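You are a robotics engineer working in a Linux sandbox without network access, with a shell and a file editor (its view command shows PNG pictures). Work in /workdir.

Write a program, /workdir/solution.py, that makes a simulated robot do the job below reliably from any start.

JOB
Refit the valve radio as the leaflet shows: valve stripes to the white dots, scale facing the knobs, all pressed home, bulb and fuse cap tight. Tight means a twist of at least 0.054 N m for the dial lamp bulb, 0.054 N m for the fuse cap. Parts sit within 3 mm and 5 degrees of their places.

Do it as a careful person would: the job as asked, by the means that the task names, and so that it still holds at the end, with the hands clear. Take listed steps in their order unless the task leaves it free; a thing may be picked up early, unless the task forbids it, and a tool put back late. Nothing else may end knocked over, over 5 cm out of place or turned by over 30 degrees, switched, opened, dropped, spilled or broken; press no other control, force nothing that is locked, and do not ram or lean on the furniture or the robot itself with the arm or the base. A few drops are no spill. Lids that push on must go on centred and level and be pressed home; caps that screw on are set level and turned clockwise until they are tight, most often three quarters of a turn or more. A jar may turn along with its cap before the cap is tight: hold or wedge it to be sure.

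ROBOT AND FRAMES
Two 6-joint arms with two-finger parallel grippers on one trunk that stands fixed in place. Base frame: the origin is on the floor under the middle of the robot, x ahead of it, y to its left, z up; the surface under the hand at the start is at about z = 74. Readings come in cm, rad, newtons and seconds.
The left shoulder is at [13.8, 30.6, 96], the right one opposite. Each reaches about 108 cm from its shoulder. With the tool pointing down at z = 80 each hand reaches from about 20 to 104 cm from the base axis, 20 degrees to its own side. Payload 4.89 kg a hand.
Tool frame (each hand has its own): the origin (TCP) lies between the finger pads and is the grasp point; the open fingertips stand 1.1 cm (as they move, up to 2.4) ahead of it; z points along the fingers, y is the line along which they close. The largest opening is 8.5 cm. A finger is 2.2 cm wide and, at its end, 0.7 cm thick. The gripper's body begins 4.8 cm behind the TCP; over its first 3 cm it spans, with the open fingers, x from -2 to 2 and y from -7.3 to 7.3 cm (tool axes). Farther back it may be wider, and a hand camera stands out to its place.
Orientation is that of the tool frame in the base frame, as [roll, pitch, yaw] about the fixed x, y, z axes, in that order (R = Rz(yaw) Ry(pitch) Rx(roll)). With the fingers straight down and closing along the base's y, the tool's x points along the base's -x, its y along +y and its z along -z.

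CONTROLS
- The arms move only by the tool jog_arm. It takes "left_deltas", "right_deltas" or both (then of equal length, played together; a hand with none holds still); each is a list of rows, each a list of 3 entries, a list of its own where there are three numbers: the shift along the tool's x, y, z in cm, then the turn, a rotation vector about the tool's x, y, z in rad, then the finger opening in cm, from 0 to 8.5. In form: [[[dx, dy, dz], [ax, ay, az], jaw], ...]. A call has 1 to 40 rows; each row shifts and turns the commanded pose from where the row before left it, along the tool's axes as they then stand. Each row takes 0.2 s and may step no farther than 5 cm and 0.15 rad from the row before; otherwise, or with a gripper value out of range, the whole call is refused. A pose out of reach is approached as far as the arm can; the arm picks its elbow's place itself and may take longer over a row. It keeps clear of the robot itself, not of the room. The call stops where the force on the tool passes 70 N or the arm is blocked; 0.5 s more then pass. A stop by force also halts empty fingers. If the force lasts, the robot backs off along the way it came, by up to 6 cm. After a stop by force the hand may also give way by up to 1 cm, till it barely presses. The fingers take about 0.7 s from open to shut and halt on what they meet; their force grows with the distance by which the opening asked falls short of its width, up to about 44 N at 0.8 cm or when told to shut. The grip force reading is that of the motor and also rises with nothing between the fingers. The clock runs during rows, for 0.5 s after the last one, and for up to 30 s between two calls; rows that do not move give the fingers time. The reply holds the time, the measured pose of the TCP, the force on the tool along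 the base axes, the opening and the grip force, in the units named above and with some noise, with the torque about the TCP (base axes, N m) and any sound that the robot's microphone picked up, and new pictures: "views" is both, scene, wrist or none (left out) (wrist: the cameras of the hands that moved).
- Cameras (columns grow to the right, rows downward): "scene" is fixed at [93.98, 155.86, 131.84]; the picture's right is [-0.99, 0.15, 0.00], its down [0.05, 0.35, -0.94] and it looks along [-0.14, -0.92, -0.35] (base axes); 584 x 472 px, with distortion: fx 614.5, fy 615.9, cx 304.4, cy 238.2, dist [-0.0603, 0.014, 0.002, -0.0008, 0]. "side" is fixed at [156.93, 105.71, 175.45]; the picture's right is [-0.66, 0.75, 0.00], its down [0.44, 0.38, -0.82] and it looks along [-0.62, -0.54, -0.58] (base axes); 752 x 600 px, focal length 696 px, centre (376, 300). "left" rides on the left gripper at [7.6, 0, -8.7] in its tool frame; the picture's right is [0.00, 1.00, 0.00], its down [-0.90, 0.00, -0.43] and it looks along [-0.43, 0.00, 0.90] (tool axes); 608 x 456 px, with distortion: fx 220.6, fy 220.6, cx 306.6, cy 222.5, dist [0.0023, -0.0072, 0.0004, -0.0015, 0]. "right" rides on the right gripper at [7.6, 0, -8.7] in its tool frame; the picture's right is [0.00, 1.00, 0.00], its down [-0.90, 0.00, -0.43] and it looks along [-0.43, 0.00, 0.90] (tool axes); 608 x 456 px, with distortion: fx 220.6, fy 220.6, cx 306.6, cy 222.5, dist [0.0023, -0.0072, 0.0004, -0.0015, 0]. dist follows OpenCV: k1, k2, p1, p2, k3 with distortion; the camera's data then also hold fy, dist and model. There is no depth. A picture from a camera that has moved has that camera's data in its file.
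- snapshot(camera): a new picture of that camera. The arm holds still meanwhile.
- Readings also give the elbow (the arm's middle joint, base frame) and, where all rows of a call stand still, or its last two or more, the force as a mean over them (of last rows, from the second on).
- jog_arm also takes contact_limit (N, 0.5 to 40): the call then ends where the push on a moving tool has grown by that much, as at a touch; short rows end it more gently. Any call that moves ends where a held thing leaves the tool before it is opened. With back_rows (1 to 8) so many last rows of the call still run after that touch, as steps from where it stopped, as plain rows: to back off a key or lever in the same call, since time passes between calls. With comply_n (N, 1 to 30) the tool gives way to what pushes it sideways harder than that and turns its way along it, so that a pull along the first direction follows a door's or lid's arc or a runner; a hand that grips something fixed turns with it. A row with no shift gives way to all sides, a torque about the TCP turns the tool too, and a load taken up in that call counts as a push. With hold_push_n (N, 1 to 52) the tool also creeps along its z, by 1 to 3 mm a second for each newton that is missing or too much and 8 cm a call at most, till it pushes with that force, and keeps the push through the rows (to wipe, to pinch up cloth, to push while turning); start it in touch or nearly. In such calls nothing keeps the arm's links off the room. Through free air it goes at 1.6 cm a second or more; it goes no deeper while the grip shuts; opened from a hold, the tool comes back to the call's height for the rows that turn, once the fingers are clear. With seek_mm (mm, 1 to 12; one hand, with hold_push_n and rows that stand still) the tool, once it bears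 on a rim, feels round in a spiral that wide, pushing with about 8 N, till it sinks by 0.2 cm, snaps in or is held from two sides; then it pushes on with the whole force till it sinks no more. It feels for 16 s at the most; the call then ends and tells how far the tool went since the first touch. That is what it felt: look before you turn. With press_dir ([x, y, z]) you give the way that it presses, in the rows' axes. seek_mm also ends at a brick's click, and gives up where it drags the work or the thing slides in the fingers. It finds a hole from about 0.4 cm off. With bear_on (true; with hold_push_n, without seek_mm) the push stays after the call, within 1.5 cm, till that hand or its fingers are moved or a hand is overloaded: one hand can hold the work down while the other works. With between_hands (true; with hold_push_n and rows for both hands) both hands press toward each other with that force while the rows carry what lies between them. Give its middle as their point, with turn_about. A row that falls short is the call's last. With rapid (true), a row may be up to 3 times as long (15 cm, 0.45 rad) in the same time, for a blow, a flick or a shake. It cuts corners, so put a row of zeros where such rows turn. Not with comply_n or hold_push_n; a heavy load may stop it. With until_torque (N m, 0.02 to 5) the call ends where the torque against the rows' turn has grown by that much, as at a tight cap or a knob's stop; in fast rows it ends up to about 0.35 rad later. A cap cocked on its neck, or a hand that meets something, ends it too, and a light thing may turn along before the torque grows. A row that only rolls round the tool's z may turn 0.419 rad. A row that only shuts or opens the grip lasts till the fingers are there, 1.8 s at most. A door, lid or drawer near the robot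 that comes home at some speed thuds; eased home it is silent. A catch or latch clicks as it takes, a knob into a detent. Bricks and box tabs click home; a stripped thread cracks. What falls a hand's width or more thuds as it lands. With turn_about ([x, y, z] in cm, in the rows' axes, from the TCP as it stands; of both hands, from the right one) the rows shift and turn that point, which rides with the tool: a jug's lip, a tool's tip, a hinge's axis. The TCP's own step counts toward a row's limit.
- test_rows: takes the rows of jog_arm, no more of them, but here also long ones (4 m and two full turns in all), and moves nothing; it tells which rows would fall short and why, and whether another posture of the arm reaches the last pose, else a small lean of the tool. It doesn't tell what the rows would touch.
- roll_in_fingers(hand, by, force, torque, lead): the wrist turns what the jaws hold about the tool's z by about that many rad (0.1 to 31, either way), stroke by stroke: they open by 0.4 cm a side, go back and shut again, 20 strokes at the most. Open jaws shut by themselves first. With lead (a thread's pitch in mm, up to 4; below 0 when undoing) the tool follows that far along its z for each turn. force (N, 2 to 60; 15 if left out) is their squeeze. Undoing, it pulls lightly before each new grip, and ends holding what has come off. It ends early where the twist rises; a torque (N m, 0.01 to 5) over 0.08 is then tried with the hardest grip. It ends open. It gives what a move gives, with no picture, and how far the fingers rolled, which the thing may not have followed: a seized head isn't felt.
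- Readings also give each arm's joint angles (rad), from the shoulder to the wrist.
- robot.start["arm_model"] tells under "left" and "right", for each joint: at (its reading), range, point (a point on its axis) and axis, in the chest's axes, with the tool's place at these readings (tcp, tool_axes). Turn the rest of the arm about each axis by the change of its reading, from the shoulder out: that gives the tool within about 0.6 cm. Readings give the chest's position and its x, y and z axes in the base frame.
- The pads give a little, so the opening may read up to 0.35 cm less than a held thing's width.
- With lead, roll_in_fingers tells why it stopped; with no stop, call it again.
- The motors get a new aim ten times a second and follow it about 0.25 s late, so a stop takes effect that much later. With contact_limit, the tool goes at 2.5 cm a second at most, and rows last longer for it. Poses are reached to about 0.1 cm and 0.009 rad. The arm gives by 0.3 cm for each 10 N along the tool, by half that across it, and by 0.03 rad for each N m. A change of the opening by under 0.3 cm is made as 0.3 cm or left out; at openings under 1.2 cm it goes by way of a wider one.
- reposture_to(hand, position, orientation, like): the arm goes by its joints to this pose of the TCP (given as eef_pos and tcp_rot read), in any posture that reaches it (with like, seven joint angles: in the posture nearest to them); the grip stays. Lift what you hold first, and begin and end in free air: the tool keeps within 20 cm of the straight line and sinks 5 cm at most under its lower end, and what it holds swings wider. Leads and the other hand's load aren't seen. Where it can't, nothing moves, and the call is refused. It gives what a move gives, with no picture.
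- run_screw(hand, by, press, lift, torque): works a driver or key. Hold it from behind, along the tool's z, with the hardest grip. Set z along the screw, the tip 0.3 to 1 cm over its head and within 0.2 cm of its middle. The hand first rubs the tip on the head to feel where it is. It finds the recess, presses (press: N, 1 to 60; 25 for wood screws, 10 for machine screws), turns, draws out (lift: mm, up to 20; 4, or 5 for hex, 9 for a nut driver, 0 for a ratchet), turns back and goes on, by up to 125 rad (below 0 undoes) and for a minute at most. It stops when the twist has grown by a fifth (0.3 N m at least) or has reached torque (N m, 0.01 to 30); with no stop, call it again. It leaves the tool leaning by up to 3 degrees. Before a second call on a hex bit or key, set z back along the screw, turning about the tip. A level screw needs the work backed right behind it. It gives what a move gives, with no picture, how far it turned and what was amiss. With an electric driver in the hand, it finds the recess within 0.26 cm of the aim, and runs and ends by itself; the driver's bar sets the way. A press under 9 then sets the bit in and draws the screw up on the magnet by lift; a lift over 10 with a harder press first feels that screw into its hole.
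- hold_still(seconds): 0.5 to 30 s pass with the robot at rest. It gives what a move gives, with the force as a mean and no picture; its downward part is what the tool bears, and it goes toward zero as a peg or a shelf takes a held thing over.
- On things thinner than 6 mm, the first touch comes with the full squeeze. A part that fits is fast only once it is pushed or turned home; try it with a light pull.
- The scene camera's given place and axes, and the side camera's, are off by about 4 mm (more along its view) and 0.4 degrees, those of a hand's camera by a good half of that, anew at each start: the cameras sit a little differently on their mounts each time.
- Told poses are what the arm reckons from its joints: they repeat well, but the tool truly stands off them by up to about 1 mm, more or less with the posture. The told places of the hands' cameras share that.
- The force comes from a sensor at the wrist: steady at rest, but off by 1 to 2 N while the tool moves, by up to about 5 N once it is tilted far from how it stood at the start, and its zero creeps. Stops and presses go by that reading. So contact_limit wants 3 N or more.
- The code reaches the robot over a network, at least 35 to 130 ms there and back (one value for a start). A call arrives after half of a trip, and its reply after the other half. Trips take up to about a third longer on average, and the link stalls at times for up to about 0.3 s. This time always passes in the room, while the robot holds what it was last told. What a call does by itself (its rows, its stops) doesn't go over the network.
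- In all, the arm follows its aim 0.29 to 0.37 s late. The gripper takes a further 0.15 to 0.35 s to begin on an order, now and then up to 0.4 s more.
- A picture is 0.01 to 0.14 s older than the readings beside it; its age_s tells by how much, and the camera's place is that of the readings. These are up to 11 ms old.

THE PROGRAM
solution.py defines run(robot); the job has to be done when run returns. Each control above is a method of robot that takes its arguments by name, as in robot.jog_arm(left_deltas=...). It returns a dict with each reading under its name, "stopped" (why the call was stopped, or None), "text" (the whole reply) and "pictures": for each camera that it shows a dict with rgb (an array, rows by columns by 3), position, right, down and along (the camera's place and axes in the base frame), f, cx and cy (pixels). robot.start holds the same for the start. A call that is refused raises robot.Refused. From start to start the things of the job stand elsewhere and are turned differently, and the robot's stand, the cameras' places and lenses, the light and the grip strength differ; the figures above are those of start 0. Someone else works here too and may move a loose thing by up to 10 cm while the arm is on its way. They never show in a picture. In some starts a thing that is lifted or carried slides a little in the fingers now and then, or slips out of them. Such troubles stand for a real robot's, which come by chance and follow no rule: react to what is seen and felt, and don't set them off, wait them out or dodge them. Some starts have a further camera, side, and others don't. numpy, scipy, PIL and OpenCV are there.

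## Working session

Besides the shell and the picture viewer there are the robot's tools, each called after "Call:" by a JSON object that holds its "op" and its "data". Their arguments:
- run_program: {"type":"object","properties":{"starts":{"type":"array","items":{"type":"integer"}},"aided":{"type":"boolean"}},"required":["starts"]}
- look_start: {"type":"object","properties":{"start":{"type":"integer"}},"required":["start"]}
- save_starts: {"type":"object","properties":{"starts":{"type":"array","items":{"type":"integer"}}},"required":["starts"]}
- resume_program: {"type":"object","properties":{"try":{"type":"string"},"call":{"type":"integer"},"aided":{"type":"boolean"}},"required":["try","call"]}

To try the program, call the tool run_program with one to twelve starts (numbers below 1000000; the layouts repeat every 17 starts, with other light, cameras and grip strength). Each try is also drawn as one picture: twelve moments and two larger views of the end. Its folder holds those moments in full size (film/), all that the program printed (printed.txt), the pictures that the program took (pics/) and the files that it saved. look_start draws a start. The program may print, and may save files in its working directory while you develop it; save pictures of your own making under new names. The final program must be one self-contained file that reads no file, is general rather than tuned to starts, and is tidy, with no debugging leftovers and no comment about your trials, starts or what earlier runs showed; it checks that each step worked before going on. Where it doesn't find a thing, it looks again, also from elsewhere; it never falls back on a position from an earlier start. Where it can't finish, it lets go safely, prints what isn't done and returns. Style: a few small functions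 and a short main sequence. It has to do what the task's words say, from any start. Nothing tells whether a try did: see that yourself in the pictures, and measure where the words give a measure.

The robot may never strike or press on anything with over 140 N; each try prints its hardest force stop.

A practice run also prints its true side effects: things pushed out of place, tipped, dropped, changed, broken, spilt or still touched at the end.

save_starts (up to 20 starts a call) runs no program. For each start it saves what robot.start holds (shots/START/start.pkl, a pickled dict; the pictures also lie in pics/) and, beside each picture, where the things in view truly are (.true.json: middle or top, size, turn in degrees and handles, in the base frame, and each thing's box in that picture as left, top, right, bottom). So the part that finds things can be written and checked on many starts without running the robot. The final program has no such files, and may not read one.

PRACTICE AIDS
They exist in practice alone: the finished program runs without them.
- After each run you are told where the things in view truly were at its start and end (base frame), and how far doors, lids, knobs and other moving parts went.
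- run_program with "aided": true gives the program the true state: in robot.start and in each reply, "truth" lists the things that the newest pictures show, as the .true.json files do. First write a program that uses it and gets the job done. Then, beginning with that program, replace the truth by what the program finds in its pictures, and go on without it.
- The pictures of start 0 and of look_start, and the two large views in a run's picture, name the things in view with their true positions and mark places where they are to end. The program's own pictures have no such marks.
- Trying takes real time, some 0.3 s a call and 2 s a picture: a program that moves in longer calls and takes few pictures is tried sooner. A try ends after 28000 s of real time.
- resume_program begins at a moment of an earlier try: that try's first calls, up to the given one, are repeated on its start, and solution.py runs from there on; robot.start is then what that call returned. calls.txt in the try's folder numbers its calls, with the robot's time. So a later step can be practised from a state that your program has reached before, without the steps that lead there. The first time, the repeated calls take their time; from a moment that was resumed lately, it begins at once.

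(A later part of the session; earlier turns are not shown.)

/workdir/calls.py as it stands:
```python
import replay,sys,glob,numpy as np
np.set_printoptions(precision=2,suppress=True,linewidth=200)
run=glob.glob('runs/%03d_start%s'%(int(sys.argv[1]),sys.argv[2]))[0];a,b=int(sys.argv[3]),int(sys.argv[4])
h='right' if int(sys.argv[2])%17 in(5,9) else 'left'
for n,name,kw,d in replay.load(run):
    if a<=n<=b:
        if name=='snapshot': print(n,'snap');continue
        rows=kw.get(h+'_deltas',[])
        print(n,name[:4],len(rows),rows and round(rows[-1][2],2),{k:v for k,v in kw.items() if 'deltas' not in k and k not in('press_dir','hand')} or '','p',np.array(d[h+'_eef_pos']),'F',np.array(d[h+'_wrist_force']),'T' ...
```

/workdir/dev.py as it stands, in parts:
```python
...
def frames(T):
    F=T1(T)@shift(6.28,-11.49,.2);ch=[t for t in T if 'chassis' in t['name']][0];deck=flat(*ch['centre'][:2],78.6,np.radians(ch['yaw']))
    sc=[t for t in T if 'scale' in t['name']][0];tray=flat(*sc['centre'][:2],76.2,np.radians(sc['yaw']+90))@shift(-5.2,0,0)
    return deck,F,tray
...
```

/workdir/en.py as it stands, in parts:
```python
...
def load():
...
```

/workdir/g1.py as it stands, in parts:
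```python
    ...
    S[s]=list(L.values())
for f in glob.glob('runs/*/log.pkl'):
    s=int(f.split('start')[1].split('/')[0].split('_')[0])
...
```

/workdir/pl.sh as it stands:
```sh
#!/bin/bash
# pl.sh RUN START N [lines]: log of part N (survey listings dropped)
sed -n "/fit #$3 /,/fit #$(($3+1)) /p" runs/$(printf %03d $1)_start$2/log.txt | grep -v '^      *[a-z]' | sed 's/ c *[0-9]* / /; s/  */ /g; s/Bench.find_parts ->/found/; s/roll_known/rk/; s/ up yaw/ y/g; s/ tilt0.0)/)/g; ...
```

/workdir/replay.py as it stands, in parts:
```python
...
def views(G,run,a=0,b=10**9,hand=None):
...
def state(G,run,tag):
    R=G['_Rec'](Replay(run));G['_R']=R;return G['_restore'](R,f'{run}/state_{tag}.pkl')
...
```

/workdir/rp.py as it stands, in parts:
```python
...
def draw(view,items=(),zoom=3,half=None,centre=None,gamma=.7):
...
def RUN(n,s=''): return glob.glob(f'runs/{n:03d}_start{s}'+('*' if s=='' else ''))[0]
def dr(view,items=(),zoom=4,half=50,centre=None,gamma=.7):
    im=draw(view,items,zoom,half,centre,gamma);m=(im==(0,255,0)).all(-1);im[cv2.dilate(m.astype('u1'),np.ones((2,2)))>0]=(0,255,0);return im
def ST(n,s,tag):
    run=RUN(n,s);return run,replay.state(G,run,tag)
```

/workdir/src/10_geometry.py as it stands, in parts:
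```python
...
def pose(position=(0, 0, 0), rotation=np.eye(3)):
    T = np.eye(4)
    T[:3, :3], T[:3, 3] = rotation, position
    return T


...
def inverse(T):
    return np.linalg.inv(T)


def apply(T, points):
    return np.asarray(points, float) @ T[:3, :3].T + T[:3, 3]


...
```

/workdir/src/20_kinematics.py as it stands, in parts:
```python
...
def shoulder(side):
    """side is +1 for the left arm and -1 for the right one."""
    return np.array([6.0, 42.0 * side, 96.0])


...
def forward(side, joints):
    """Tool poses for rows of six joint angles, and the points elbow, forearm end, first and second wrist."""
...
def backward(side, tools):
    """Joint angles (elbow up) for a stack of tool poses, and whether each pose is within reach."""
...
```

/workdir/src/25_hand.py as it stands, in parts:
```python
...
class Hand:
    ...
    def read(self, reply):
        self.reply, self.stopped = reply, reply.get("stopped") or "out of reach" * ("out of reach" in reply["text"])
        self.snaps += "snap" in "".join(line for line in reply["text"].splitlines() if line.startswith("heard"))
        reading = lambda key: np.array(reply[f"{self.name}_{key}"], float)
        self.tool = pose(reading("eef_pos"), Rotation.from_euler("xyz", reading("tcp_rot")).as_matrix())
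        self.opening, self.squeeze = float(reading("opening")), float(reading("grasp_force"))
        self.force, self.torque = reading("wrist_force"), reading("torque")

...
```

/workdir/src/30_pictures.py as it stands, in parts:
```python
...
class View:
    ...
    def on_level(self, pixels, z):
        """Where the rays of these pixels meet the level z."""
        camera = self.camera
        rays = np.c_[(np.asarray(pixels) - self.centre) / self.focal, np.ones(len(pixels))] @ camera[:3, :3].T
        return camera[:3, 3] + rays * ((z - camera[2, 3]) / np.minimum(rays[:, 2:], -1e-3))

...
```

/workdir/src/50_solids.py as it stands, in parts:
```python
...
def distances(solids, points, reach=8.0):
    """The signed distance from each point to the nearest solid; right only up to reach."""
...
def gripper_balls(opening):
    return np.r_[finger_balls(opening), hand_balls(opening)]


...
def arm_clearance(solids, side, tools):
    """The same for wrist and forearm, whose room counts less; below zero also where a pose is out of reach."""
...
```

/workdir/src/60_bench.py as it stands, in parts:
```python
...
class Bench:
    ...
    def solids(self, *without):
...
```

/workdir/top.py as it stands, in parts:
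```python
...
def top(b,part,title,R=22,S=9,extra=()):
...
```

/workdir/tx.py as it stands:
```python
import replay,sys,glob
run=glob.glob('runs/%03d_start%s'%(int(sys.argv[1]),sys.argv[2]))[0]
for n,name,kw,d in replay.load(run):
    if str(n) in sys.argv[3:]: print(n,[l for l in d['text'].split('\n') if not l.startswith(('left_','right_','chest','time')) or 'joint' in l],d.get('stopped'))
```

View /workdir/v/a.png

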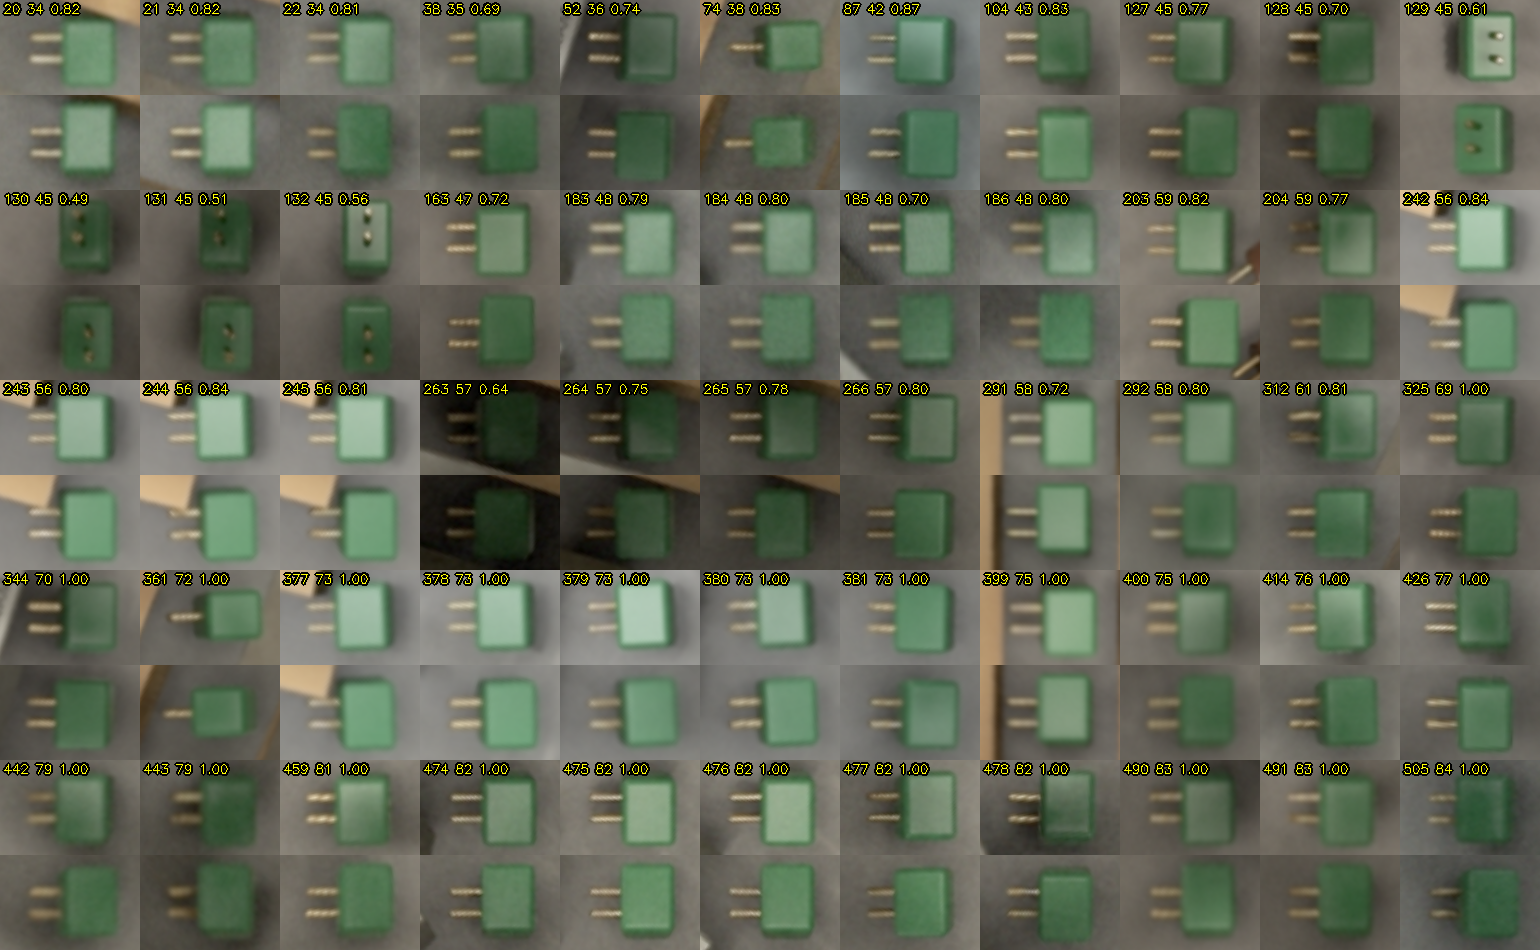

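```bash
cd /workdir; python - <<'EOF'
import glob,re
for run in sorted(glob.glob('runs/02[6-9]_start*')+glob.glob('runs/03[0-9]_start*')):
    try: L=open(run+'/log.txt').read().split('\n')
    except: continue
    part=None;picks=0;ev=[]
    for l in L:
        if 'fit #' in l: part=l.split('fit #')[1]
        if 'pick -> True' in l: picks+=1;tp=l.split()[1]
        if '!!' in l and ('left the tool' in l or 'slipped' in l): ev.append(f'SLIP {part} n{l.split()[0]} t{l.split()[1]} pick#{picks}@{tp} '+l.split('!!')[1].split()[0])
        if '!!' in l and ('no longer' in l or 'did not close' in l or 'met something' in l or 'did not find' in l): ev.append(f'moved? {part} t{l.split()[1]}')
    if picks>8: print(run[5:],picks,ev[:5])
EOF
```

```text
Traceback (most recent call last):
  File "<stdin>", line 9, in <module>
NameError: name 'tp' is not defined
```

```bash
cd /workdir; cat > t.py <<'EOF'
from top import *
run,b=ST(32,73,'i1311')
p=b.parts[15]
V=replay.views(G,run,1311,1348,b.hand)
print(V.keys(),P(p.T))
vs=list(V.values())
ims=[draw(v,[],1) for v in vs[:2]+vs[-2:-1]]
cv2.imwrite('v/a.png',np.hstack(ims))
EOF
ls runs/032_start73 | grep i13; python t.py 2>&1 | tail -3; python calls.py 32 73 1306 1311
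```

```text
state_i1311.pkl
state_i1377.pkl
state_i1387.pkl
state_i1391.pkl
dict_keys([1313, 1315, 1317, 1319, 1321, 1323, 1325, 1327, 1329, 1331, 1333, 1335, 1337, 1339, 1341, 1343, 1345, 1347]) (71.04 -20.77 75.11 ax0 el0)
1306 jog_ 1 1.02  p [ 44.46 -16.29  79.08] F [-2.  -0.6  0.2] T [0.11, -0.3, -0.03] o 2.12 38.2 
1307 jog_ 6 1.02 {'contact_limit': 10} p [ 44.4  -16.22  80.68] F [-2.  -0.1 -0.4] T [0.03, -0.3, -0.05] o 2.12 37.9 
1308 jog_ 3 1.02  p [ 44.52 -16.24  85.18] F [-2.4 -0.6 -0.6] T [0.12, -0.34, -0.04] o 2.12 37.5 
1309 jog_ 15 1.02  p [ 72.25 -20.79  87.77] F [-2.3 -0.2 -0.2] T [0.03, -0.35, -0.03] o 1.05 0.2 stopped in row 9 (right hand): the held thing left the tool; heard: thud
1310 jog_ 1 1.02  p [ 72.22 -20.77  87.78] F [-2.4 -0.2 -0.2] T [0.04, -0.35, -0.03] o 1.05 0.1 
1311 jog_ 1 1.02  p [ 72.22 -20.77  87.78] F [-2.3 -0.1 -0.3] T [0.02, -0.34, -0.03] o 1.05 0.0 
```

View /workdir/v/a.png

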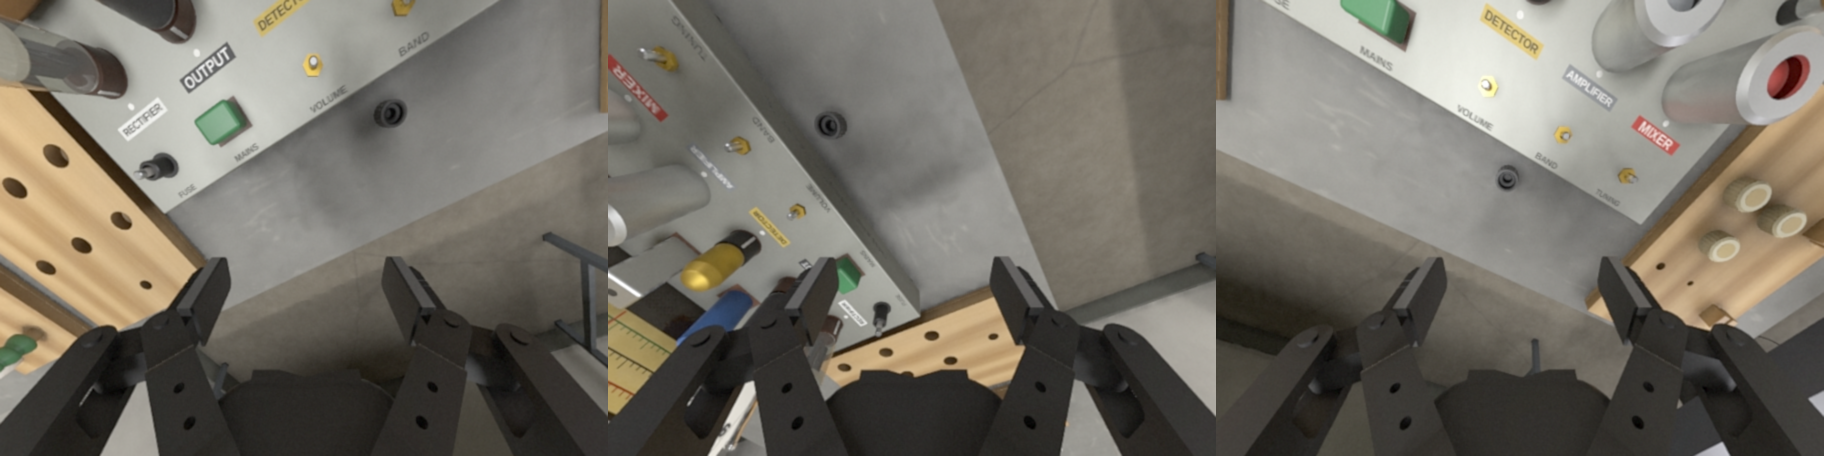

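```bash
cd /workdir; cat > t.py <<'EOF'
from top import *
run,b=ST(32,73,'n1297')
p=b.parts[15]
V=replay.views(G,run,1294,1348,b.hand)
ims=[dr(V[k],[],7,22,p.middle) for k in (1295,1297,1299)]
c=V[1313].on_level(np.array([[390,113.]]),76)[0];print(c)
ims+=[dr(V[k],[],7,22,c-Z) for k in (1313,1315,1345)]
cv2.imwrite('v/a.png',np.hstack(ims))
print(apply(inverse(b.frames['deck']),c))
EOF
python t.py 2>&1 | tail -3;python - <<'EOF'
import glob,re
for run in sorted(glob.glob('runs/02[6-9]_start*')+glob.glob('runs/03[0-9]_start*')):
    try: L=open(run+'/log.txt').read().split('\n')
    except: continue
    part=None;picks=0;ev=[];tp=0
    for l in L:
        if 'fit #' in l: part=l.split('fit #')[1]
        if 'pick -> True' in l: picks+=1;tp=l.split()[1]
        if '!!' in l and ('left the tool' in l or 'slipped' in l): ev.append(f'SLIP {part} n{l.split()[0]} t{l.split()[1]} pick#{picks}@{tp} '+l.split('!!')[1].split()[0])
        if '!!' in l and ('no longer' in l or 'did not close' in l or 'met something' in l or 'did not find' in l): ev.append(f'mv? {part} t{l.split()[1]}')
    if picks>8: print(run[5:],picks,ev[:4])
EOF
```

```text
[ 67.4  -22.58  76.  ]
[  4.29 -14.14  -2.6 ]
029_start34 33 []
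029_start35 31 ['mv? 4 capacitor t1136s']
029_start36 26 ['mv? 10 amplifier t1440s']
029_start38 39 ['mv? 7 output t2016s', 'mv? 7 output t2050s', 'mv? 7 output t2084s', 'mv? 13 fuse t2904s']
029_start42 26 []
029_start43 25 ['mv? 2 coil can t273s', 'mv? 2 coil can t297s', 'mv? 2 coil can t321s', 'mv? 6 detector t1007s']
029_start45 36 ['mv? 10 amplifier t2296s', 'mv? 13 fuse t2613s']
029_start46 27 []
029_start47 23 ['mv? 13 fuse t1896s', 'mv? 13 fuse t1910s']
029_start48 26 ['SLIP 6 detector n710 t1118s pick#7@890s pick', 'SLIP 7 output n1559 t2128s pick#10@1380s set_in']
029_start49 19 ['mv? 6 detector t1248s']
031_start56 29 []
031_start57 30 []
031_start58 56 []
031_start61 33 ['SLIP 4 capacitor n397 t665s pick#8@662s travel', 'SLIP 7 output n862 t1562s pick#16@1507s travel']
032_start69 27 []
032_start70 25 ['mv? 4 capacitor t418s']
032_start72 29 ['mv? 3 coil can t432s']
032_start73 31 ['SLIP 15 fuse cap n1309 t2473s pick#28@2470s travel']
032_start75 32 ['mv? 3 coil can t546s']
032_start76 29 ['mv? 5 bulb t852s']
032_start77 28 []
032_start79 32 []
032_start81 26 []
032_start82 30 ['mv? 1 scale t500s', 'mv? 1 scale t514s', 'mv? 1 scale t572s', 'mv? 6 detector t1174s']
032_start83 27 []
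032_start84 29 []
```

View /workdir/v/a.png

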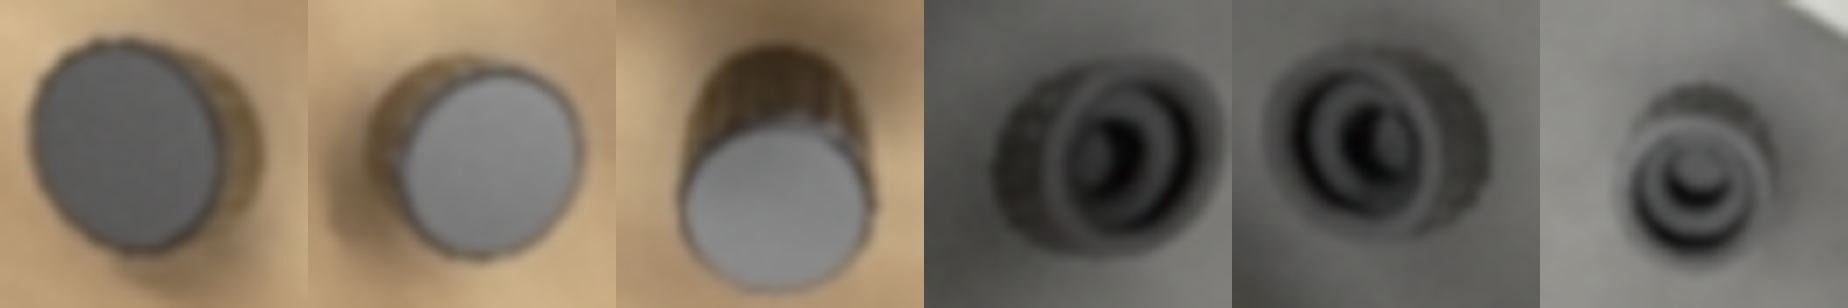

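```bash
cd /workdir; grep -n "pop" runs/032_start77/log.txt; W=150 ./pl.sh 32 77 14 45; grep -h "screw_tight ->" runs/032_start*/log.txt | awk '{print $NF}' | tr '\n' ' '; ls runs/032_start72 | grep -v state; ls runs/032_start72/film
```

```text
390:1515 2502s c126         heard: pop
1040 1924s fit #14 plug
1044 1933s found plug (90.93 -23.30 75.00 ax-157 el0) r1.00 err[-0.13 -0.06 0. ] tyaw22.0 ttilt90
1044 1933s inspect -> (90.93 -23.30 75.00 ax-157 el0) rk True err[-0.13 -0.06 0. ] tyaw22.0 ttilt90
1044 1933s next_move -> 60 options; tilt60 z3.9 x2.1 w2.74 sl0.7 c5.0 goal(96.17 -26.55 75.10 y30) seat=False
1046 1942s close_in -> True (90.96 -23.29 75.00 ax-157 el0) err[-0.11 -0.05 0. ] tyaw22.0 ttilt90
1054 1955s pick -> True open 2.81
1056 1959s measure_load -> dh [ 0. 0.02 -0.01] [ 0.06 -0. 0. ] deck [0. 0. 0.] err[-0. 0.01 0.26] tyaw121.0 ttilt0
1056 1959s set_in ('(96.06 -26.62 75.10 y30)', [1.3, 1.7, 3.0, 3.0])
1131 2045s ease_down -> height 2.49 lever [ 7. -5.] at [ 96.79 -23.97 81.74]
1132 2047s Hand.seek -> sunk 0.00 at [ 97.24 -23.79 82.08] stopped in row 3 (right hand): the arm was blocked
1208 2140s ease_down -> height 3.16 lever [ 6. -8.] at [ 97.54 -23.94 82.44]
1209 2142s Hand.seek -> sunk 0.00 at [ 98.04 -23.75 82.7 ] stopped in row 3 (right hand): the arm was blocked
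1284 2229s ease_down -> height 1.92 lever [ 4. -3.] at [ 96.07 -23.91 81. ]
1285 2230s Hand.seek -> sunk 0.00 at [ 96.38 -23.77 81.24] stopped in row 2 (right hand): the arm was blocked
1359 2315s ease_down -> height 1.90 lever [7. 0.] at [ 96.08 -24.38 80.92]
1360 2317s Hand.seek -> sunk 0.00 at [ 96.46 -24.24 81.25] stopped in row 3 (right hand): the arm was blocked
1436 2405s ease_down -> height 1.88 lever [ 7. -3.] at [ 96.13 -24.06 80.91]
1437 2407s Hand.seek -> sunk 0.00 at [ 96.67 -23.9 81.19] stopped in row 3 (right hand): the arm was blocked
1513 2499s ease_down -> height 2.71 lever [1. 0.] at [ 97.35 -24.54 81.9 ]
1514 2501s Hand.seek -> sunk 0.00 at [ 97.8 -24.38 82.23] stopped in row 3 (right hand): the arm was blocked
1515 2502s heard: pop
1516 2504s heard: snap
1523 2514s ease_down -> height 1.59 lever [-0. -1.94] at [ 94.73 -24.13 80.59]
1524 2520s Hand.seek -> sunk 1.30 at [ 95.08 -24.11 79.27] stopped in row 3 (right hand): it sank and bears a
1526 2522s ease_down -> height 0.26 lever [ 0. -0.26] at [ 95.08 -24.11 79.26]
1532 2530s found plug (96.07 -26.11 75.10 y-168) r0.56 err[-0.03 -0.21 0. ] tyaw120.0 ttilt0
1532 2530s inspect -> (96.07 -26.11 75.10 y-168) rk True err[-0.03 -0.21 0. ] tyaw120.0 ttilt0
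1532 2530s next_move -> 66 options; tilt0 z4.1 x0.0 w2.74 sl0.7 c0.3 goal(78.51 -39.80 77.35 y-85) seat=True
1534 2539s close_in -> True (96.04 -25.97 75.10 y-155) err[-0.06 -0.07 0. ] tyaw120.0 ttilt0
1542 2552s pick -> True open 2.81
1544 2555s measure_load -> dh [ 0. 0. -0.] [ 0.01 -0.03 0. ] deck [-0.03 0.31 0. ] err[ 0.08 0.03 -0.06] tyaw-176.0 ttilt0
1544 2555s set_in ('(78.29 -39.74 77.35 y-85)', [1.25, 1.65, 8.0, 27.0])
1550 2571s Hand.seek -> sunk 0.47 at [ 78.41 -39.61 81.88] stopped in row 3 (right hand): it sank and bears a
1550 2571s feel_socket -> True H 0.43 (78.35 -39.67 77.78 y-85 tilt1.2)
1553 2574s heard: snap
1557 2578s ease_down -> height 0.01 lever [-0.09 0.43] at [ 78.39 -39.62 81.46]
1559 2581s fit #15 fuse cap
18.5 18.5 18.5 18.4 18.5 18.5 18.6 18.7 18.5 18.5 18.5 18.7 18.6 18.5 18.3 18.7 18.5 18.5 18.5 18.7 18.7 18.6 calls.txt
film
film.png
log.pkl
log.txt
opt.txt
pics
printed.txt
solution.py
00_0s.png
01_61s.png
02_151s.png
03_245s.png
04_381s.png
05_583s.png
06_900s.png
07_1119s.png
08_1383s.png
09_1701s.png
10_2091s.png
11_2475s.png
```

```bash
cd /workdir; python calls.py 32 77 1054 1066 | cut -c1-190; python calls.py 32 77 1513 1520 | cut -c1-190;  cat > t.py <<'EOF'
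from top import *
run,b=ST(32,77,'m1055')
L={n:d for n,_,_,d in replay.load(run) if 1050<n<1530}
S=b.solids();side=b.hand.side
for n in (1055,1057,1058,1131,1208,1284,1524):
    d=L[n];T=pose(d['right_eef_pos'],Rotation.from_euler('xyz',d['right_tcp_rot']).as_matrix())
    j=backward(side,T[None])[0];pts=np.array(forward(side,j)[1])[:,0]
    balls=gripper_balls(2.8);c=apply(T,balls[:,:3]);r=distances(S,c)-balls[:,3]
    print(n,'arm',arm_clearance(S,side,T[None]).round(2),'grip',r.min().round(2),balls[r.argmin()],'j',j[0].round(2),np.round(d['right_joint angles'],2),'elbow',pts[0].round(1),d['right_elbow'])
    if n==1131:
        print(pts,T[:3,2]);ex=[np.linspace(a,c,30) for a,c in zip(pts,list(pts[1:])+[T[:3,3]])]
        im=top(b,T[:3,3]-(15,8,0),'77',R=30,S=10,extra=ex)
im2=cv2.imread(run+'/film/10_2091s.png');im2=cv2.resize(im2,None,fx=600/im2.shape[0],fy=600/im2.shape[0])
cv2.imwrite('v/a.png',np.hstack([im,im2]))
EOF
python t.py 2>&1 | tail -14
```

```text
1054 jog_ 3 1.54  p [ 87.31 -24.81  83.03] F [-1.   0.1 -0.3] T [-0.02, -0.07, -0.01] o 2.81 30.0 
1055 jog_ 20 1.54  p [ 95.14 -24.72  82.46] F [-0.1 -1.3  0.1] T [0.1, 0.14, 0.11] o 2.81 29.8 
1056 snap
1057 jog_ 8 1.54 {'contact_limit': 5} p [ 95.1  -24.87  80.72] F [ 0.2 -1.2  0.3] T [0.12, 0.16, 0.08] o 2.81 29.6 
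1058 jog_ 2 1.54  p [ 95.1  -24.86  80.72] F [ 0.5 -1.1  0.3] T [0.11, 0.18, 0.06] o 2.81 30.3 
1059 jog_ 2 1.54  p [ 94.94 -24.86  80.71] F [ 0.7 -1.  -0.3] T [0.05, 0.16, 0.01] o 2.81 29.7 
1060 jog_ 2 1.54  p [ 95.   -24.79  80.71] F [ 0.6 -1.4  0. ] T [0.09, 0.17, 0.04] o 2.81 29.7 
1061 hold 0 [] {'seconds': 0.5} p [ 95.   -24.79  80.72] F [ 0.6 -1.2 -0.1] T [0.08, 0.15, 0.04] o 2.81 29.9 
1062 jog_ 2 1.54  p [ 94.98 -24.78  80.6 ] F [ 0.6 -1.1  0. ] T [0.08, 0.16, 0.02] o 2.81 30.1 
1063 jog_ 2 1.54  p [ 95.   -24.8   80.48] F [ 0.3 -1.2  0.3] T [0.11, 0.18, 0.06] o 2.81 29.4 
1064 jog_ 2 1.54  p [ 95.01 -24.8   80.38] F [ 0.5 -1.3  0.4] T [0.14, 0.2, 0.04] o 2.81 29.8 
1065 jog_ 2 1.54  p [ 95.01 -24.81  80.27] F [ 0.1 -1.1  0.2] T [0.1, 0.16, 0.08] o 2.81 30.3 
1066 jog_ 2 1.54  p [ 95.   -24.8   80.19] F [ 0.3 -1.1  0. ] T [0.07, 0.16, 0.08] o 2.81 29.3 
1513 jog_ 7 1.54 {'contact_limit': 4} p [ 97.35 -24.54  81.9 ] F [ 0.4 -0.8 -0.6] T [-0.03, 0.07, 0.04] o 2.81 30.0 stopped in row 6 (right hand): the arm was blocked (forearm 
1514 jog_ 3 1.54 {'hold_push_n': np.float64(9.3), 'seek_mm': 4} p [ 97.8  -24.38  82.23] F [-0.2 -1.1 -0.3] T [0.0, 0.06, 0.1] o 2.81 29.8 stopped in row 3 (right hand): the arm was blocked 
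1515 jog_ 2 1.54  p [ 97.75 -24.58  82.64] F [ 0.5 -1.1 -0.6] T [0.0, 0.09, 0.01] o 2.81 30.2  heard: pop
1516 jog_ 6 1.54 {'contact_limit': 5} p [ 94.64 -24.18  83.15] F [ 0.6 -1.  -0.2] T [0.03, 0.13, -0.01] o 2.81 29.3  heard: snap
1517 jog_ 2 1.54  p [ 94.63 -24.18  83.13] F [ 1.  -1.  -0.2] T [0.03, 0.15, -0.06] o 2.81 30.0 
1518 jog_ 2 1.54  p [ 94.63 -24.19  83.13] F [ 1.  -1.2 -0.1] T [0.05, 0.16, -0.04] o 2.81 30.3 
1519 jog_ 2 1.54  p [ 94.72 -24.12  83.02] F [ 0.6 -1.2 -0.1] T [0.06, 0.13, 0.0] o 2.81 29.8 
1520 hold 0 [] {'seconds': 0.5} p [ 94.72 -24.12  83.03] F [ 0.7 -1.2 -0.4] T [0.02, 0.11, 0.0] o 2.81 30.1 
1058 arm [0.8] grip 2.11 [-1.1  -2.12  2.39  0.06] j [ 0.27  1.32  0.72  2.46  2.57 -2.06] [ 0.27  1.32  0.    0.72  2.46  2.57 -2.06] elbow [ 45.7 -31.1 106.5] [45.51, -30.49, 106.51]
1131 arm [0.5] grip 2.8 [  0.    0.  -19.5   5.2] j [ 0.27  1.37  0.66  2.61  2.57 -2.07] [ 0.27  1.37  0.    0.66  2.6   2.57 -2.06] elbow [ 46.1 -30.8 104.6] [45.9, -30.19, 104.48]
[[ 46.1  -30.84 104.57]
 [ 79.97 -21.42  87.22]
 [ 76.38  -8.51  87.22]
 [ 84.44  -6.27  92.69]] [ 0.51 -0.73 -0.45]
1208 arm [0.53] grip 2.8 [  0.    0.  -19.5   5.2] j [ 0.27  1.39  0.62  2.64  2.57 -2.06] [ 0.27  1.39  0.    0.62  2.64  2.57 -2.06] elbow [ 46.3 -30.9 103.7] [46.1, -30.21, 103.6]
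1284 arm [0.35] grip 2.22 [-1.1   2.12  2.39  0.06] j [ 0.27  1.36  0.69  2.58  2.58 -2.05] [ 0.27  1.36  0.    0.68  2.58  2.57 -2.06] elbow [ 46.  -30.7 105. ] [45.9, -30.1, 104.71]
1524 arm [0.37] grip 0.68 [-1.1   2.12  2.39  0.06] j [ 0.28  1.35  0.69  2.45  2.58 -2.03] [ 0.28  1.35  0.    0.69  2.45  2.58 -2.03] elbow [ 45.9 -30.7 105.2] [45.72, -30.0, 105.21]
Traceback (most recent call last):
  File "/workdir/t.py", line 13, in <module>
    im2=cv2.imread(run+'/film/10_2091s.png');im2=cv2.resize(im2,None,fx=600/im2.shape[0],fy=600/im2.shape[0])
                                                                            ^^^^^^^^^
AttributeError: 'NoneType' object has no attribute 'shape'
```

View /workdir/v/a.png

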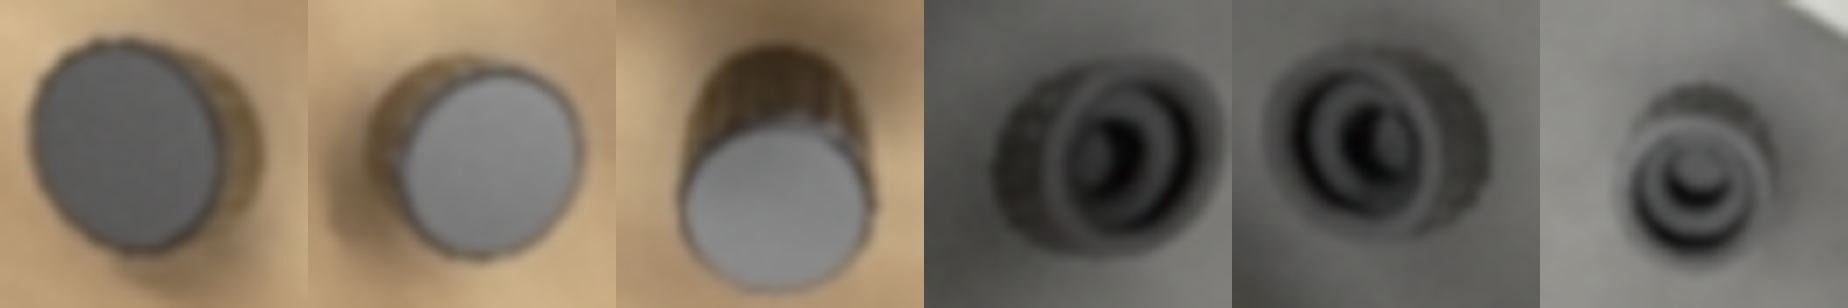

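```bash
cd /workdir; sed -i "s#run+'/film/10_2091s.png'#sorted(glob.glob(run+'/film/*'))[-3]#" t.py; python t.py 2>&1 | tail -1; ls runs/032_start77/film; python calls.py 32 77 1066 1078 | cut -c1-200; python tx.py 32 77 1513 1075| cut -c1-700
```

```text
1524 arm [0.37] grip 0.68 [-1.1   2.12  2.39  0.06] j [ 0.28  1.35  0.69  2.45  2.58 -2.03] [ 0.28  1.35  0.    0.69  2.45  2.58 -2.03] elbow [ 45.9 -30.7 105.2] [45.72, -30.0, 105.21]
00_0s.png
01_58s.png
02_181s.png
03_288s.png
04_441s.png
05_670s.png
06_1027s.png
07_1266s.png
08_1564s.png
09_1928s.png
10_2629s.png
11_2964s.png
1066 jog_ 2 1.54  p [ 95.   -24.8   80.19] F [ 0.3 -1.1  0. ] T [0.07, 0.16, 0.08] o 2.81 29.3 
1067 jog_ 2 1.54  p [ 94.99 -24.8   80.08] F [ 0.6 -1.3  0. ] T [0.1, 0.17, 0.04] o 2.81 29.5 
1068 jog_ 2 1.54  p [ 95.01 -24.81  79.98] F [ 0.4 -0.9  0.1] T [0.07, 0.16, 0.04] o 2.81 29.4 
1069 jog_ 2 1.54  p [ 95.01 -24.81  79.94] F [ 0.3 -0.9 -0.1] T [0.06, 0.15, 0.05] o 2.81 29.3 
1070 jog_ 2 1.54  p [ 95.01 -24.77  79.9 ] F [ 0.3 -1.1  0. ] T [0.08, 0.15, 0.06] o 2.81 30.3 
1071 jog_ 2 1.54  p [ 95.05 -24.75  79.88] F [ 0.3 -1.2 -0.1] T [0.08, 0.14, 0.06] o 2.81 30.0 
1072 jog_ 2 1.54  p [ 95.05 -24.75  79.88] F [ 0.2 -1.   0. ] T [0.07, 0.15, 0.07] o 2.81 29.8 
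1073 jog_ 2 1.54  p [ 95.05 -24.75  79.87] F [ 0.2 -1.1  0. ] T [0.07, 0.13, 0.08] o 2.81 29.7 
1074 jog_ 2 1.54  p [ 95.06 -24.76  79.88] F [ 0.3 -1.   0. ] T [0.06, 0.16, 0.06] o 2.81 29.6 
1075 jog_ 2 1.54  p [ 95.1  -24.77  79.92] F [ 0.4 -1.   0. ] T [0.07, 0.16, 0.04] o 2.81 29.7 
1076 jog_ 2 1.54  p [ 95.14 -24.76  79.91] F [ 0.2 -1.2  0. ] T [0.08, 0.13, 0.07] o 2.81 29.6 
1077 jog_ 2 1.54  p [ 95.14 -24.75  79.9 ] F [ 0.2 -1.   0. ] T [0.08, 0.14, 0.07] o 2.81 30.0 
1078 jog_ 2 1.54  p [ 95.18 -24.73  79.9 ] F [ 0.4 -1.1 -0.1] T [0.06, 0.15, 0.05] o 2.81 29.4 
1075 ['left_joint angles: [-0.899, -0.747, 0.0, 2.005, 1.262, 1.571, -0.906]', 'right_joint angles: [0.267, 1.332, 0.0, 0.73, 2.501, 2.564, -2.07]', "right joints allow a turn about the tool's z of: [5.061, -0.873]", 'the right forearm leant on something, up to 24 N'] None
1513 ['left_joint angles: [-0.899, -0.747, 0.0, 2.005, 1.262, 1.571, -0.906]', 'right_joint angles: [0.264, 1.381, 0.0, 0.642, 2.628, 2.567, -2.061]', "right joints allow a turn about the tool's z of: [5.061, -0.873]", 'the right forearm leant on something, up to 83 N', 'hardest press of base, trunk or arm so far: 84 N', 'stops so far: 38', 'stopped in row 6 (right hand): the arm was blocked (forearm on something outside); the commanded pose is now the measured one'] stopped in row 6 (right hand): the arm was blocked (forearm on something outside); the commanded pose is now the measured one
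```

View /workdir/v/a.png

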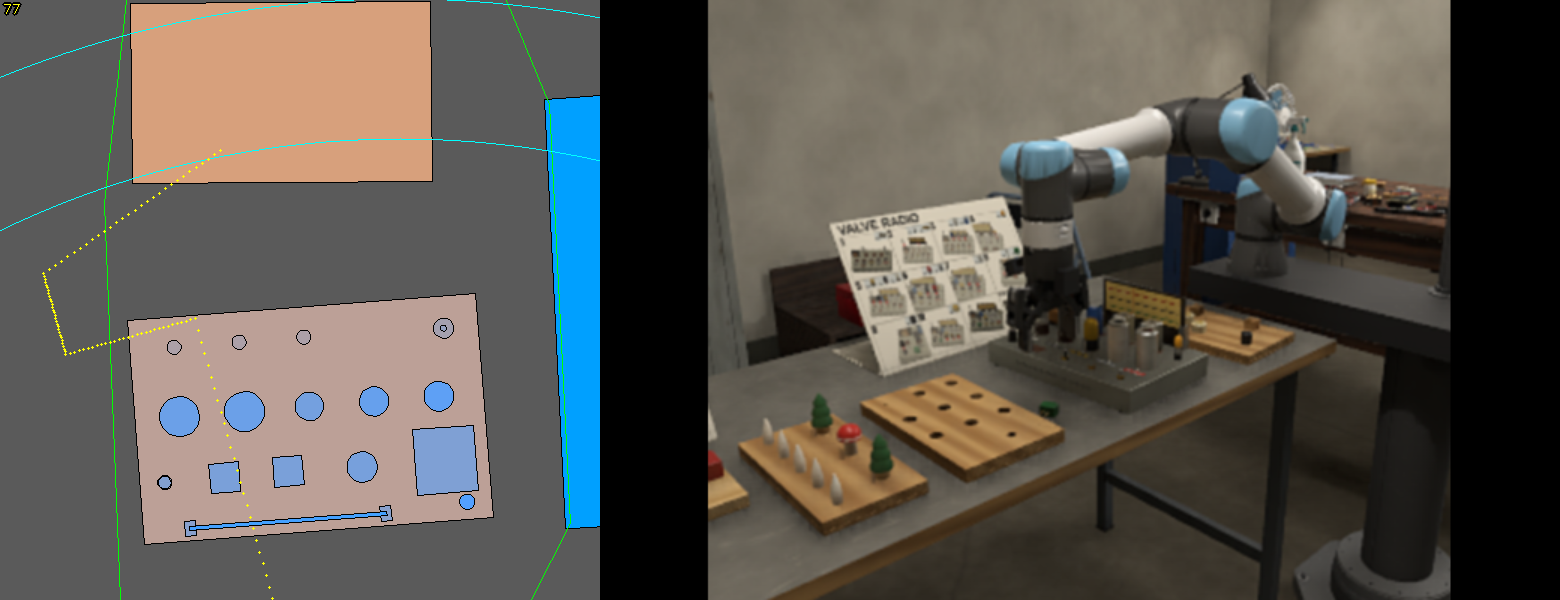

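```bash
cd /workdir; cat > t.py <<'EOF'
from top import *
import re,os
for run in sorted(glob.glob('runs/02[6-9]_start*')+glob.glob('runs/03[0-9]_start*')):
    if not os.path.exists(run+'/log.pkl'): continue
    log=replay.load(run);_load=replay.load;replay.load=lambda r:log
    hits=[(n,l,d) for n,_,_,d in log for l in d.get('text','').split('\n') if 'leant' in l or 'blocked' in l]
    last=-99
    for n,l,d in hits:
        if n-last>60:
            tags=[(int(re.sub(r'\D','',f.split('_')[-1])),f.split('state_')[-1][:-4]) for f in glob.glob(run+'/state_[imn][0-9]*.pkl')]
            tags=[t for t in tags if t[0]<n]
            if not tags: print(run,n,l);last=n;continue
            b=replay.state(G,run,max(tags)[1]);h=b.hand.name;S=b.solids()
            T=pose(d[h+'_eef_pos'],Rotation.from_euler('xyz',d[h+'_tcp_rot']).as_matrix())
            pts=np.array(forward(b.hand.side,backward(b.hand.side,T[None])[0])[1])[:,0]
            k=np.linspace(0,1,41)[:,None];ds=distances(S,pts[0]+(pts[1]-pts[0])*k,20)
            print(run[5:],n,l[:90],'| forearm d %.2f at %.2f'%(ds.min(),k[ds.argmin(),0]),'end..',distances(S,pts[1:],20),'model',arm_clearance(S,b.hand.side,T[None]),len(hits))
        last=n
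    replay.load=_load
EOF
python t.py 2>&1 | tail -20
```

```text
031_start58 264 the left upper arm leant on something, up to 5 N | forearm d 11.55 at 1.00 end.. [11.55 11.57 18.02] model [1.36] 2
032_start73 724 the right forearm leant on something, up to 12 N | forearm d 6.48 at 1.00 end.. [ 6.48 11.57 17.76] model [0.74] 5
032_start75 329 the left upper arm leant on something, up to 74 N | forearm d 12.03 at 1.00 end.. [12.03 12.06 18.59] model [1.36] 2
032_start77 1069 the right forearm leant on something, up to 5 N | forearm d 5.82 at 0.85 end.. [ 7.61 10.37 16.19] model [0.5] 426
```

```bash
cd /workdir; python calls.py 32 75 325 332 | cut -c1-220; python tx.py 32 75 329 330 | cut -c1-600; python calls.py 32 73 720 730 | cut -c1-200;  W=150 ./pl.sh 32 75 3 14; cat > t.py <<'EOF'
from top import *
import re
ims=[]
for r,s,n in ((32,75,329),(31,58,264),(32,73,724)):
    run=RUN(r,s);d=[e for e in replay.load(run) if e[0]==n][0][3]
    tags=[(int(re.sub(r'\D','',f.split('_')[-1])),f.split('state_')[-1][:-4]) for f in glob.glob(run+'/state_[imn][0-9]*.pkl')]
    b=replay.state(G,run,max(t for t in tags if t[0]<n)[1]);h=b.hand.name;S=b.solids()
    T=pose(d[h+'_eef_pos'],Rotation.from_euler('xyz',d[h+'_tcp_rot']).as_matrix())
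    j=backward(b.hand.side,T[None])[0]
    pts=np.r_[[shoulder(b.hand.side)],np.array(forward(b.hand.side,j)[1])[:,0],[T[:3,3]]];print(pts.round(1).tolist(),j,d[h+'_joint angles'])
    ims.append(top(b,pts[1]*.5+pts[3]*.5,str(s),R=50,S=6,extra=[np.linspace(a,c,30) for a,c in zip(pts,pts[1:])]))
cv2.imwrite('v/a.png',np.hstack(ims))
EOF
python t.py 2>&1 | tail
```

```text
325 snap
326 jog_ 9 8.15  p [110.87  52.23  82.36] F [ 0.8 -1.6  0.3] T [0.11, 0.15, 0.08] o 8.2 0.1 
327 snap
328 jog_ 2 8.15  p [110.86  52.23  81.37] F [ 0.8 -1.1  0.4] T [0.04, 0.13, 0.07] o 8.2 0.2 
329 jog_ 14 8.15 {'contact_limit': 6} p [110.95  52.15  77.17] F [ 0.5 -2.  -0.6] T [0.15, 0.02, 0.12] o 8.2 0.0 stopped in row 14 (left hand): the arm was blocked (upper ar
330 jog_ 1 8.15  p [110.94  52.26  77.15] F [ 0.5 -1.8 -0.1] T [0.15, 0.1, 0.11] o 8.2 0.1 
331 jog_ 1 8.15  p [110.94  52.26  77.15] F [ 0.3 -1.5 -0.3] T [0.11, 0.07, 0.08] o 8.2 0.0 
332 jog_ 6 8.15  p [111.04  52.14  86.03] F [ 1.  -1.1 -0.6] T [0.07, 0.09, 0.04] o 8.2 0.0 
329 ['left_joint angles: [-0.274, 1.548, 0.0, 0.243, 2.506, 1.351, 2.885]', 'right_joint angles: [-0.888, -0.745, 0.0, 2.005, 1.262, 1.571, -0.888]', "left joints allow a turn about the tool's z of: [5.934, -0.175]", 'the left upper arm leant on something, up to 74 N', 'hardest press of base, trunk or arm so far: 70 N', 'stops so far: 1', 'stopped in row 14 (left hand): the arm was blocked (upper arm on something outside); the commanded pose is now the measured one'] stopped in row 14 (left hand): the arm was blocked (upper arm on something outside); the commanded pose is now the measured one
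330 ['left_joint angles: [-0.276, 1.548, 0.0, 0.244, 2.505, 1.349, 2.885]', 'right_joint angles: [-0.89, -0.745, 0.0, 2.005, 1.262, 1.571, -0.89]', "left joints allow a turn about the tool's z of: [5.934, -0.175]", 'hardest press of base, trunk or arm so far: 70 N', 'stops so far: 1'] None
720 jog_ 2 1.78  p [ 60.91 -14.76  77.56] F [-1.2 -0.7  0.1] T [0.08, -0.08, -0.07] o 2.96 38.1 
721 jog_ 2 1.78  p [ 60.91 -14.77  77.43] F [-1.4 -0.5  0.1] T [0.07, -0.11, -0.08] o 2.96 37.9 
722 jog_ 2 1.78  p [ 60.91 -14.78  77.3 ] F [-1.5 -0.5  0.3] T [0.05, -0.09, -0.09] o 2.96 38.0 
723 jog_ 2 1.78  p [ 60.92 -14.77  77.18] F [-1.4 -0.7  0.3] T [0.08, -0.1, -0.07] o 2.96 38.2 
724 jog_ 2 1.78  p [ 60.93 -14.75  77.14] F [-1.5 -0.8  0.3] T [0.09, -0.12, -0.07] o 2.96 37.8 
725 jog_ 2 1.78  p [ 60.96 -14.72  77.15] F [-1.9 -1.   1.7] T [0.08, -0.11, -0.06] o 2.96 37.4 
726 jog_ 2 1.78  p [ 60.96 -14.72  77.15] F [-1.3 -1.   2.3] T [0.09, -0.11, -0.05] o 2.96 37.4 
727 jog_ 1 3.76  p [ 60.91 -14.73  77.04] F [-1.5 -0.7  0.4] T [0.08, -0.14, -0.07] o 3.8 0.0 
728 jog_ 4 3.76  p [ 60.94 -14.76  82.91] F [-1.2 -0.3 -0.4] T [0.07, -0.16, -0.11] o 3.8 0.1 
729 jog_ 19 8.5  p [ 60.01 -12.93  88.78] F [-1.  -0.1 -0.3] T [0.03, -0.15, -0.03] o 8.53 0.0 
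730 snap
 311 498s fit #3 coil can
 315 507s found coil can (109.23 57.70 75.48 ax-93 el0) r0.93 err[ 0.05 0.23 -0.02] tyaw87.0 ttilt90
 315 507s inspect -> (109.23 57.70 75.48 ax-93 el0) rk True err[ 0.05 0.23 -0.02] tyaw87.0 ttilt90
 315 507s next_move -> 0 options; None seat=True
 315 507s drag_plan -> (array([ 2.12, -2.12, 0. ]), array([ 2.12, -2.12, 0. ]))
 315 507s drag 
 325 535s found coil can (111.29 55.60 75.48 ax-93 el0) r1.00 err[-0.01 0.13 -0.02] tyaw87.0 ttilt90
 325 535s inspect -> (111.29 55.60 75.48 ax-93 el0) rk True err[-0.01 0.13 -0.02] tyaw87.0 ttilt90
 325 535s next_move -> 2 options; tilt90 z3.4 x0.9 w6.75 sl0.7 c7.2 goal(76.38 43.64 75.48 ax87 el0) seat=False
 327 540s close_in -> True (111.30 55.59 75.48 ax-93 el0) err[-0. 0.12 -0.02] tyaw87.0 ttilt90
 330 546s !! pick the fingers met something on their way down
 336 554s found coil can (111.27 55.63 75.48 ax-93 el0) r1.00 err[-0.03 0.16 -0.02] tyaw87.0 ttilt90
 336 554s inspect -> (111.27 55.63 75.48 ax-93 el0) rk True err[-0.03 0.16 -0.02] tyaw87.0 ttilt90
 336 554s next_move -> 2 options; tilt90 z3.4 x1.2 w6.75 sl0.4 c9.5 goal(76.38 43.64 75.48 ax87 el0) seat=False
[[6.0, 42.0, 96.0], [46.9, 53.5, 97.0], [83.7, 63.9, 88.4], [87.3, 51.0, 88.4], [94.6, 53.1, 95.0], [111.0, 52.2, 77.2]] [[-0.27  1.55  0.25  2.51  1.35  2.89]] [-0.274, 1.548, 0.0, 0.243, 2.506, 1.351, 2.885]
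[[6.0, 42.0, 96.0], [46.9, 53.5, 96.9], [83.6, 63.9, 88.0], [87.3, 51.0, 88.0], [94.6, 53.1, 94.4], [110.8, 52.0, 76.4]] [[-0.27  1.55  0.25  2.5   1.35  2.89]] [-0.276, 1.552, 0.0, 0.25, 2.505, 1.347, 2.89]
[[6.0, -42.0, 96.0], [33.9, -37.5, 127.8], [41.4, -36.2, 89.3], [39.3, -23.0, 89.3], [47.0, -21.7, 95.6], [60.9, -14.8, 77.1]] [[ 0.16  0.73  2.22  3.62  1.38 -0.23]] [0.161, 0.726, 0.0, 2.218, 3.622, 1.375, -0.23]
```

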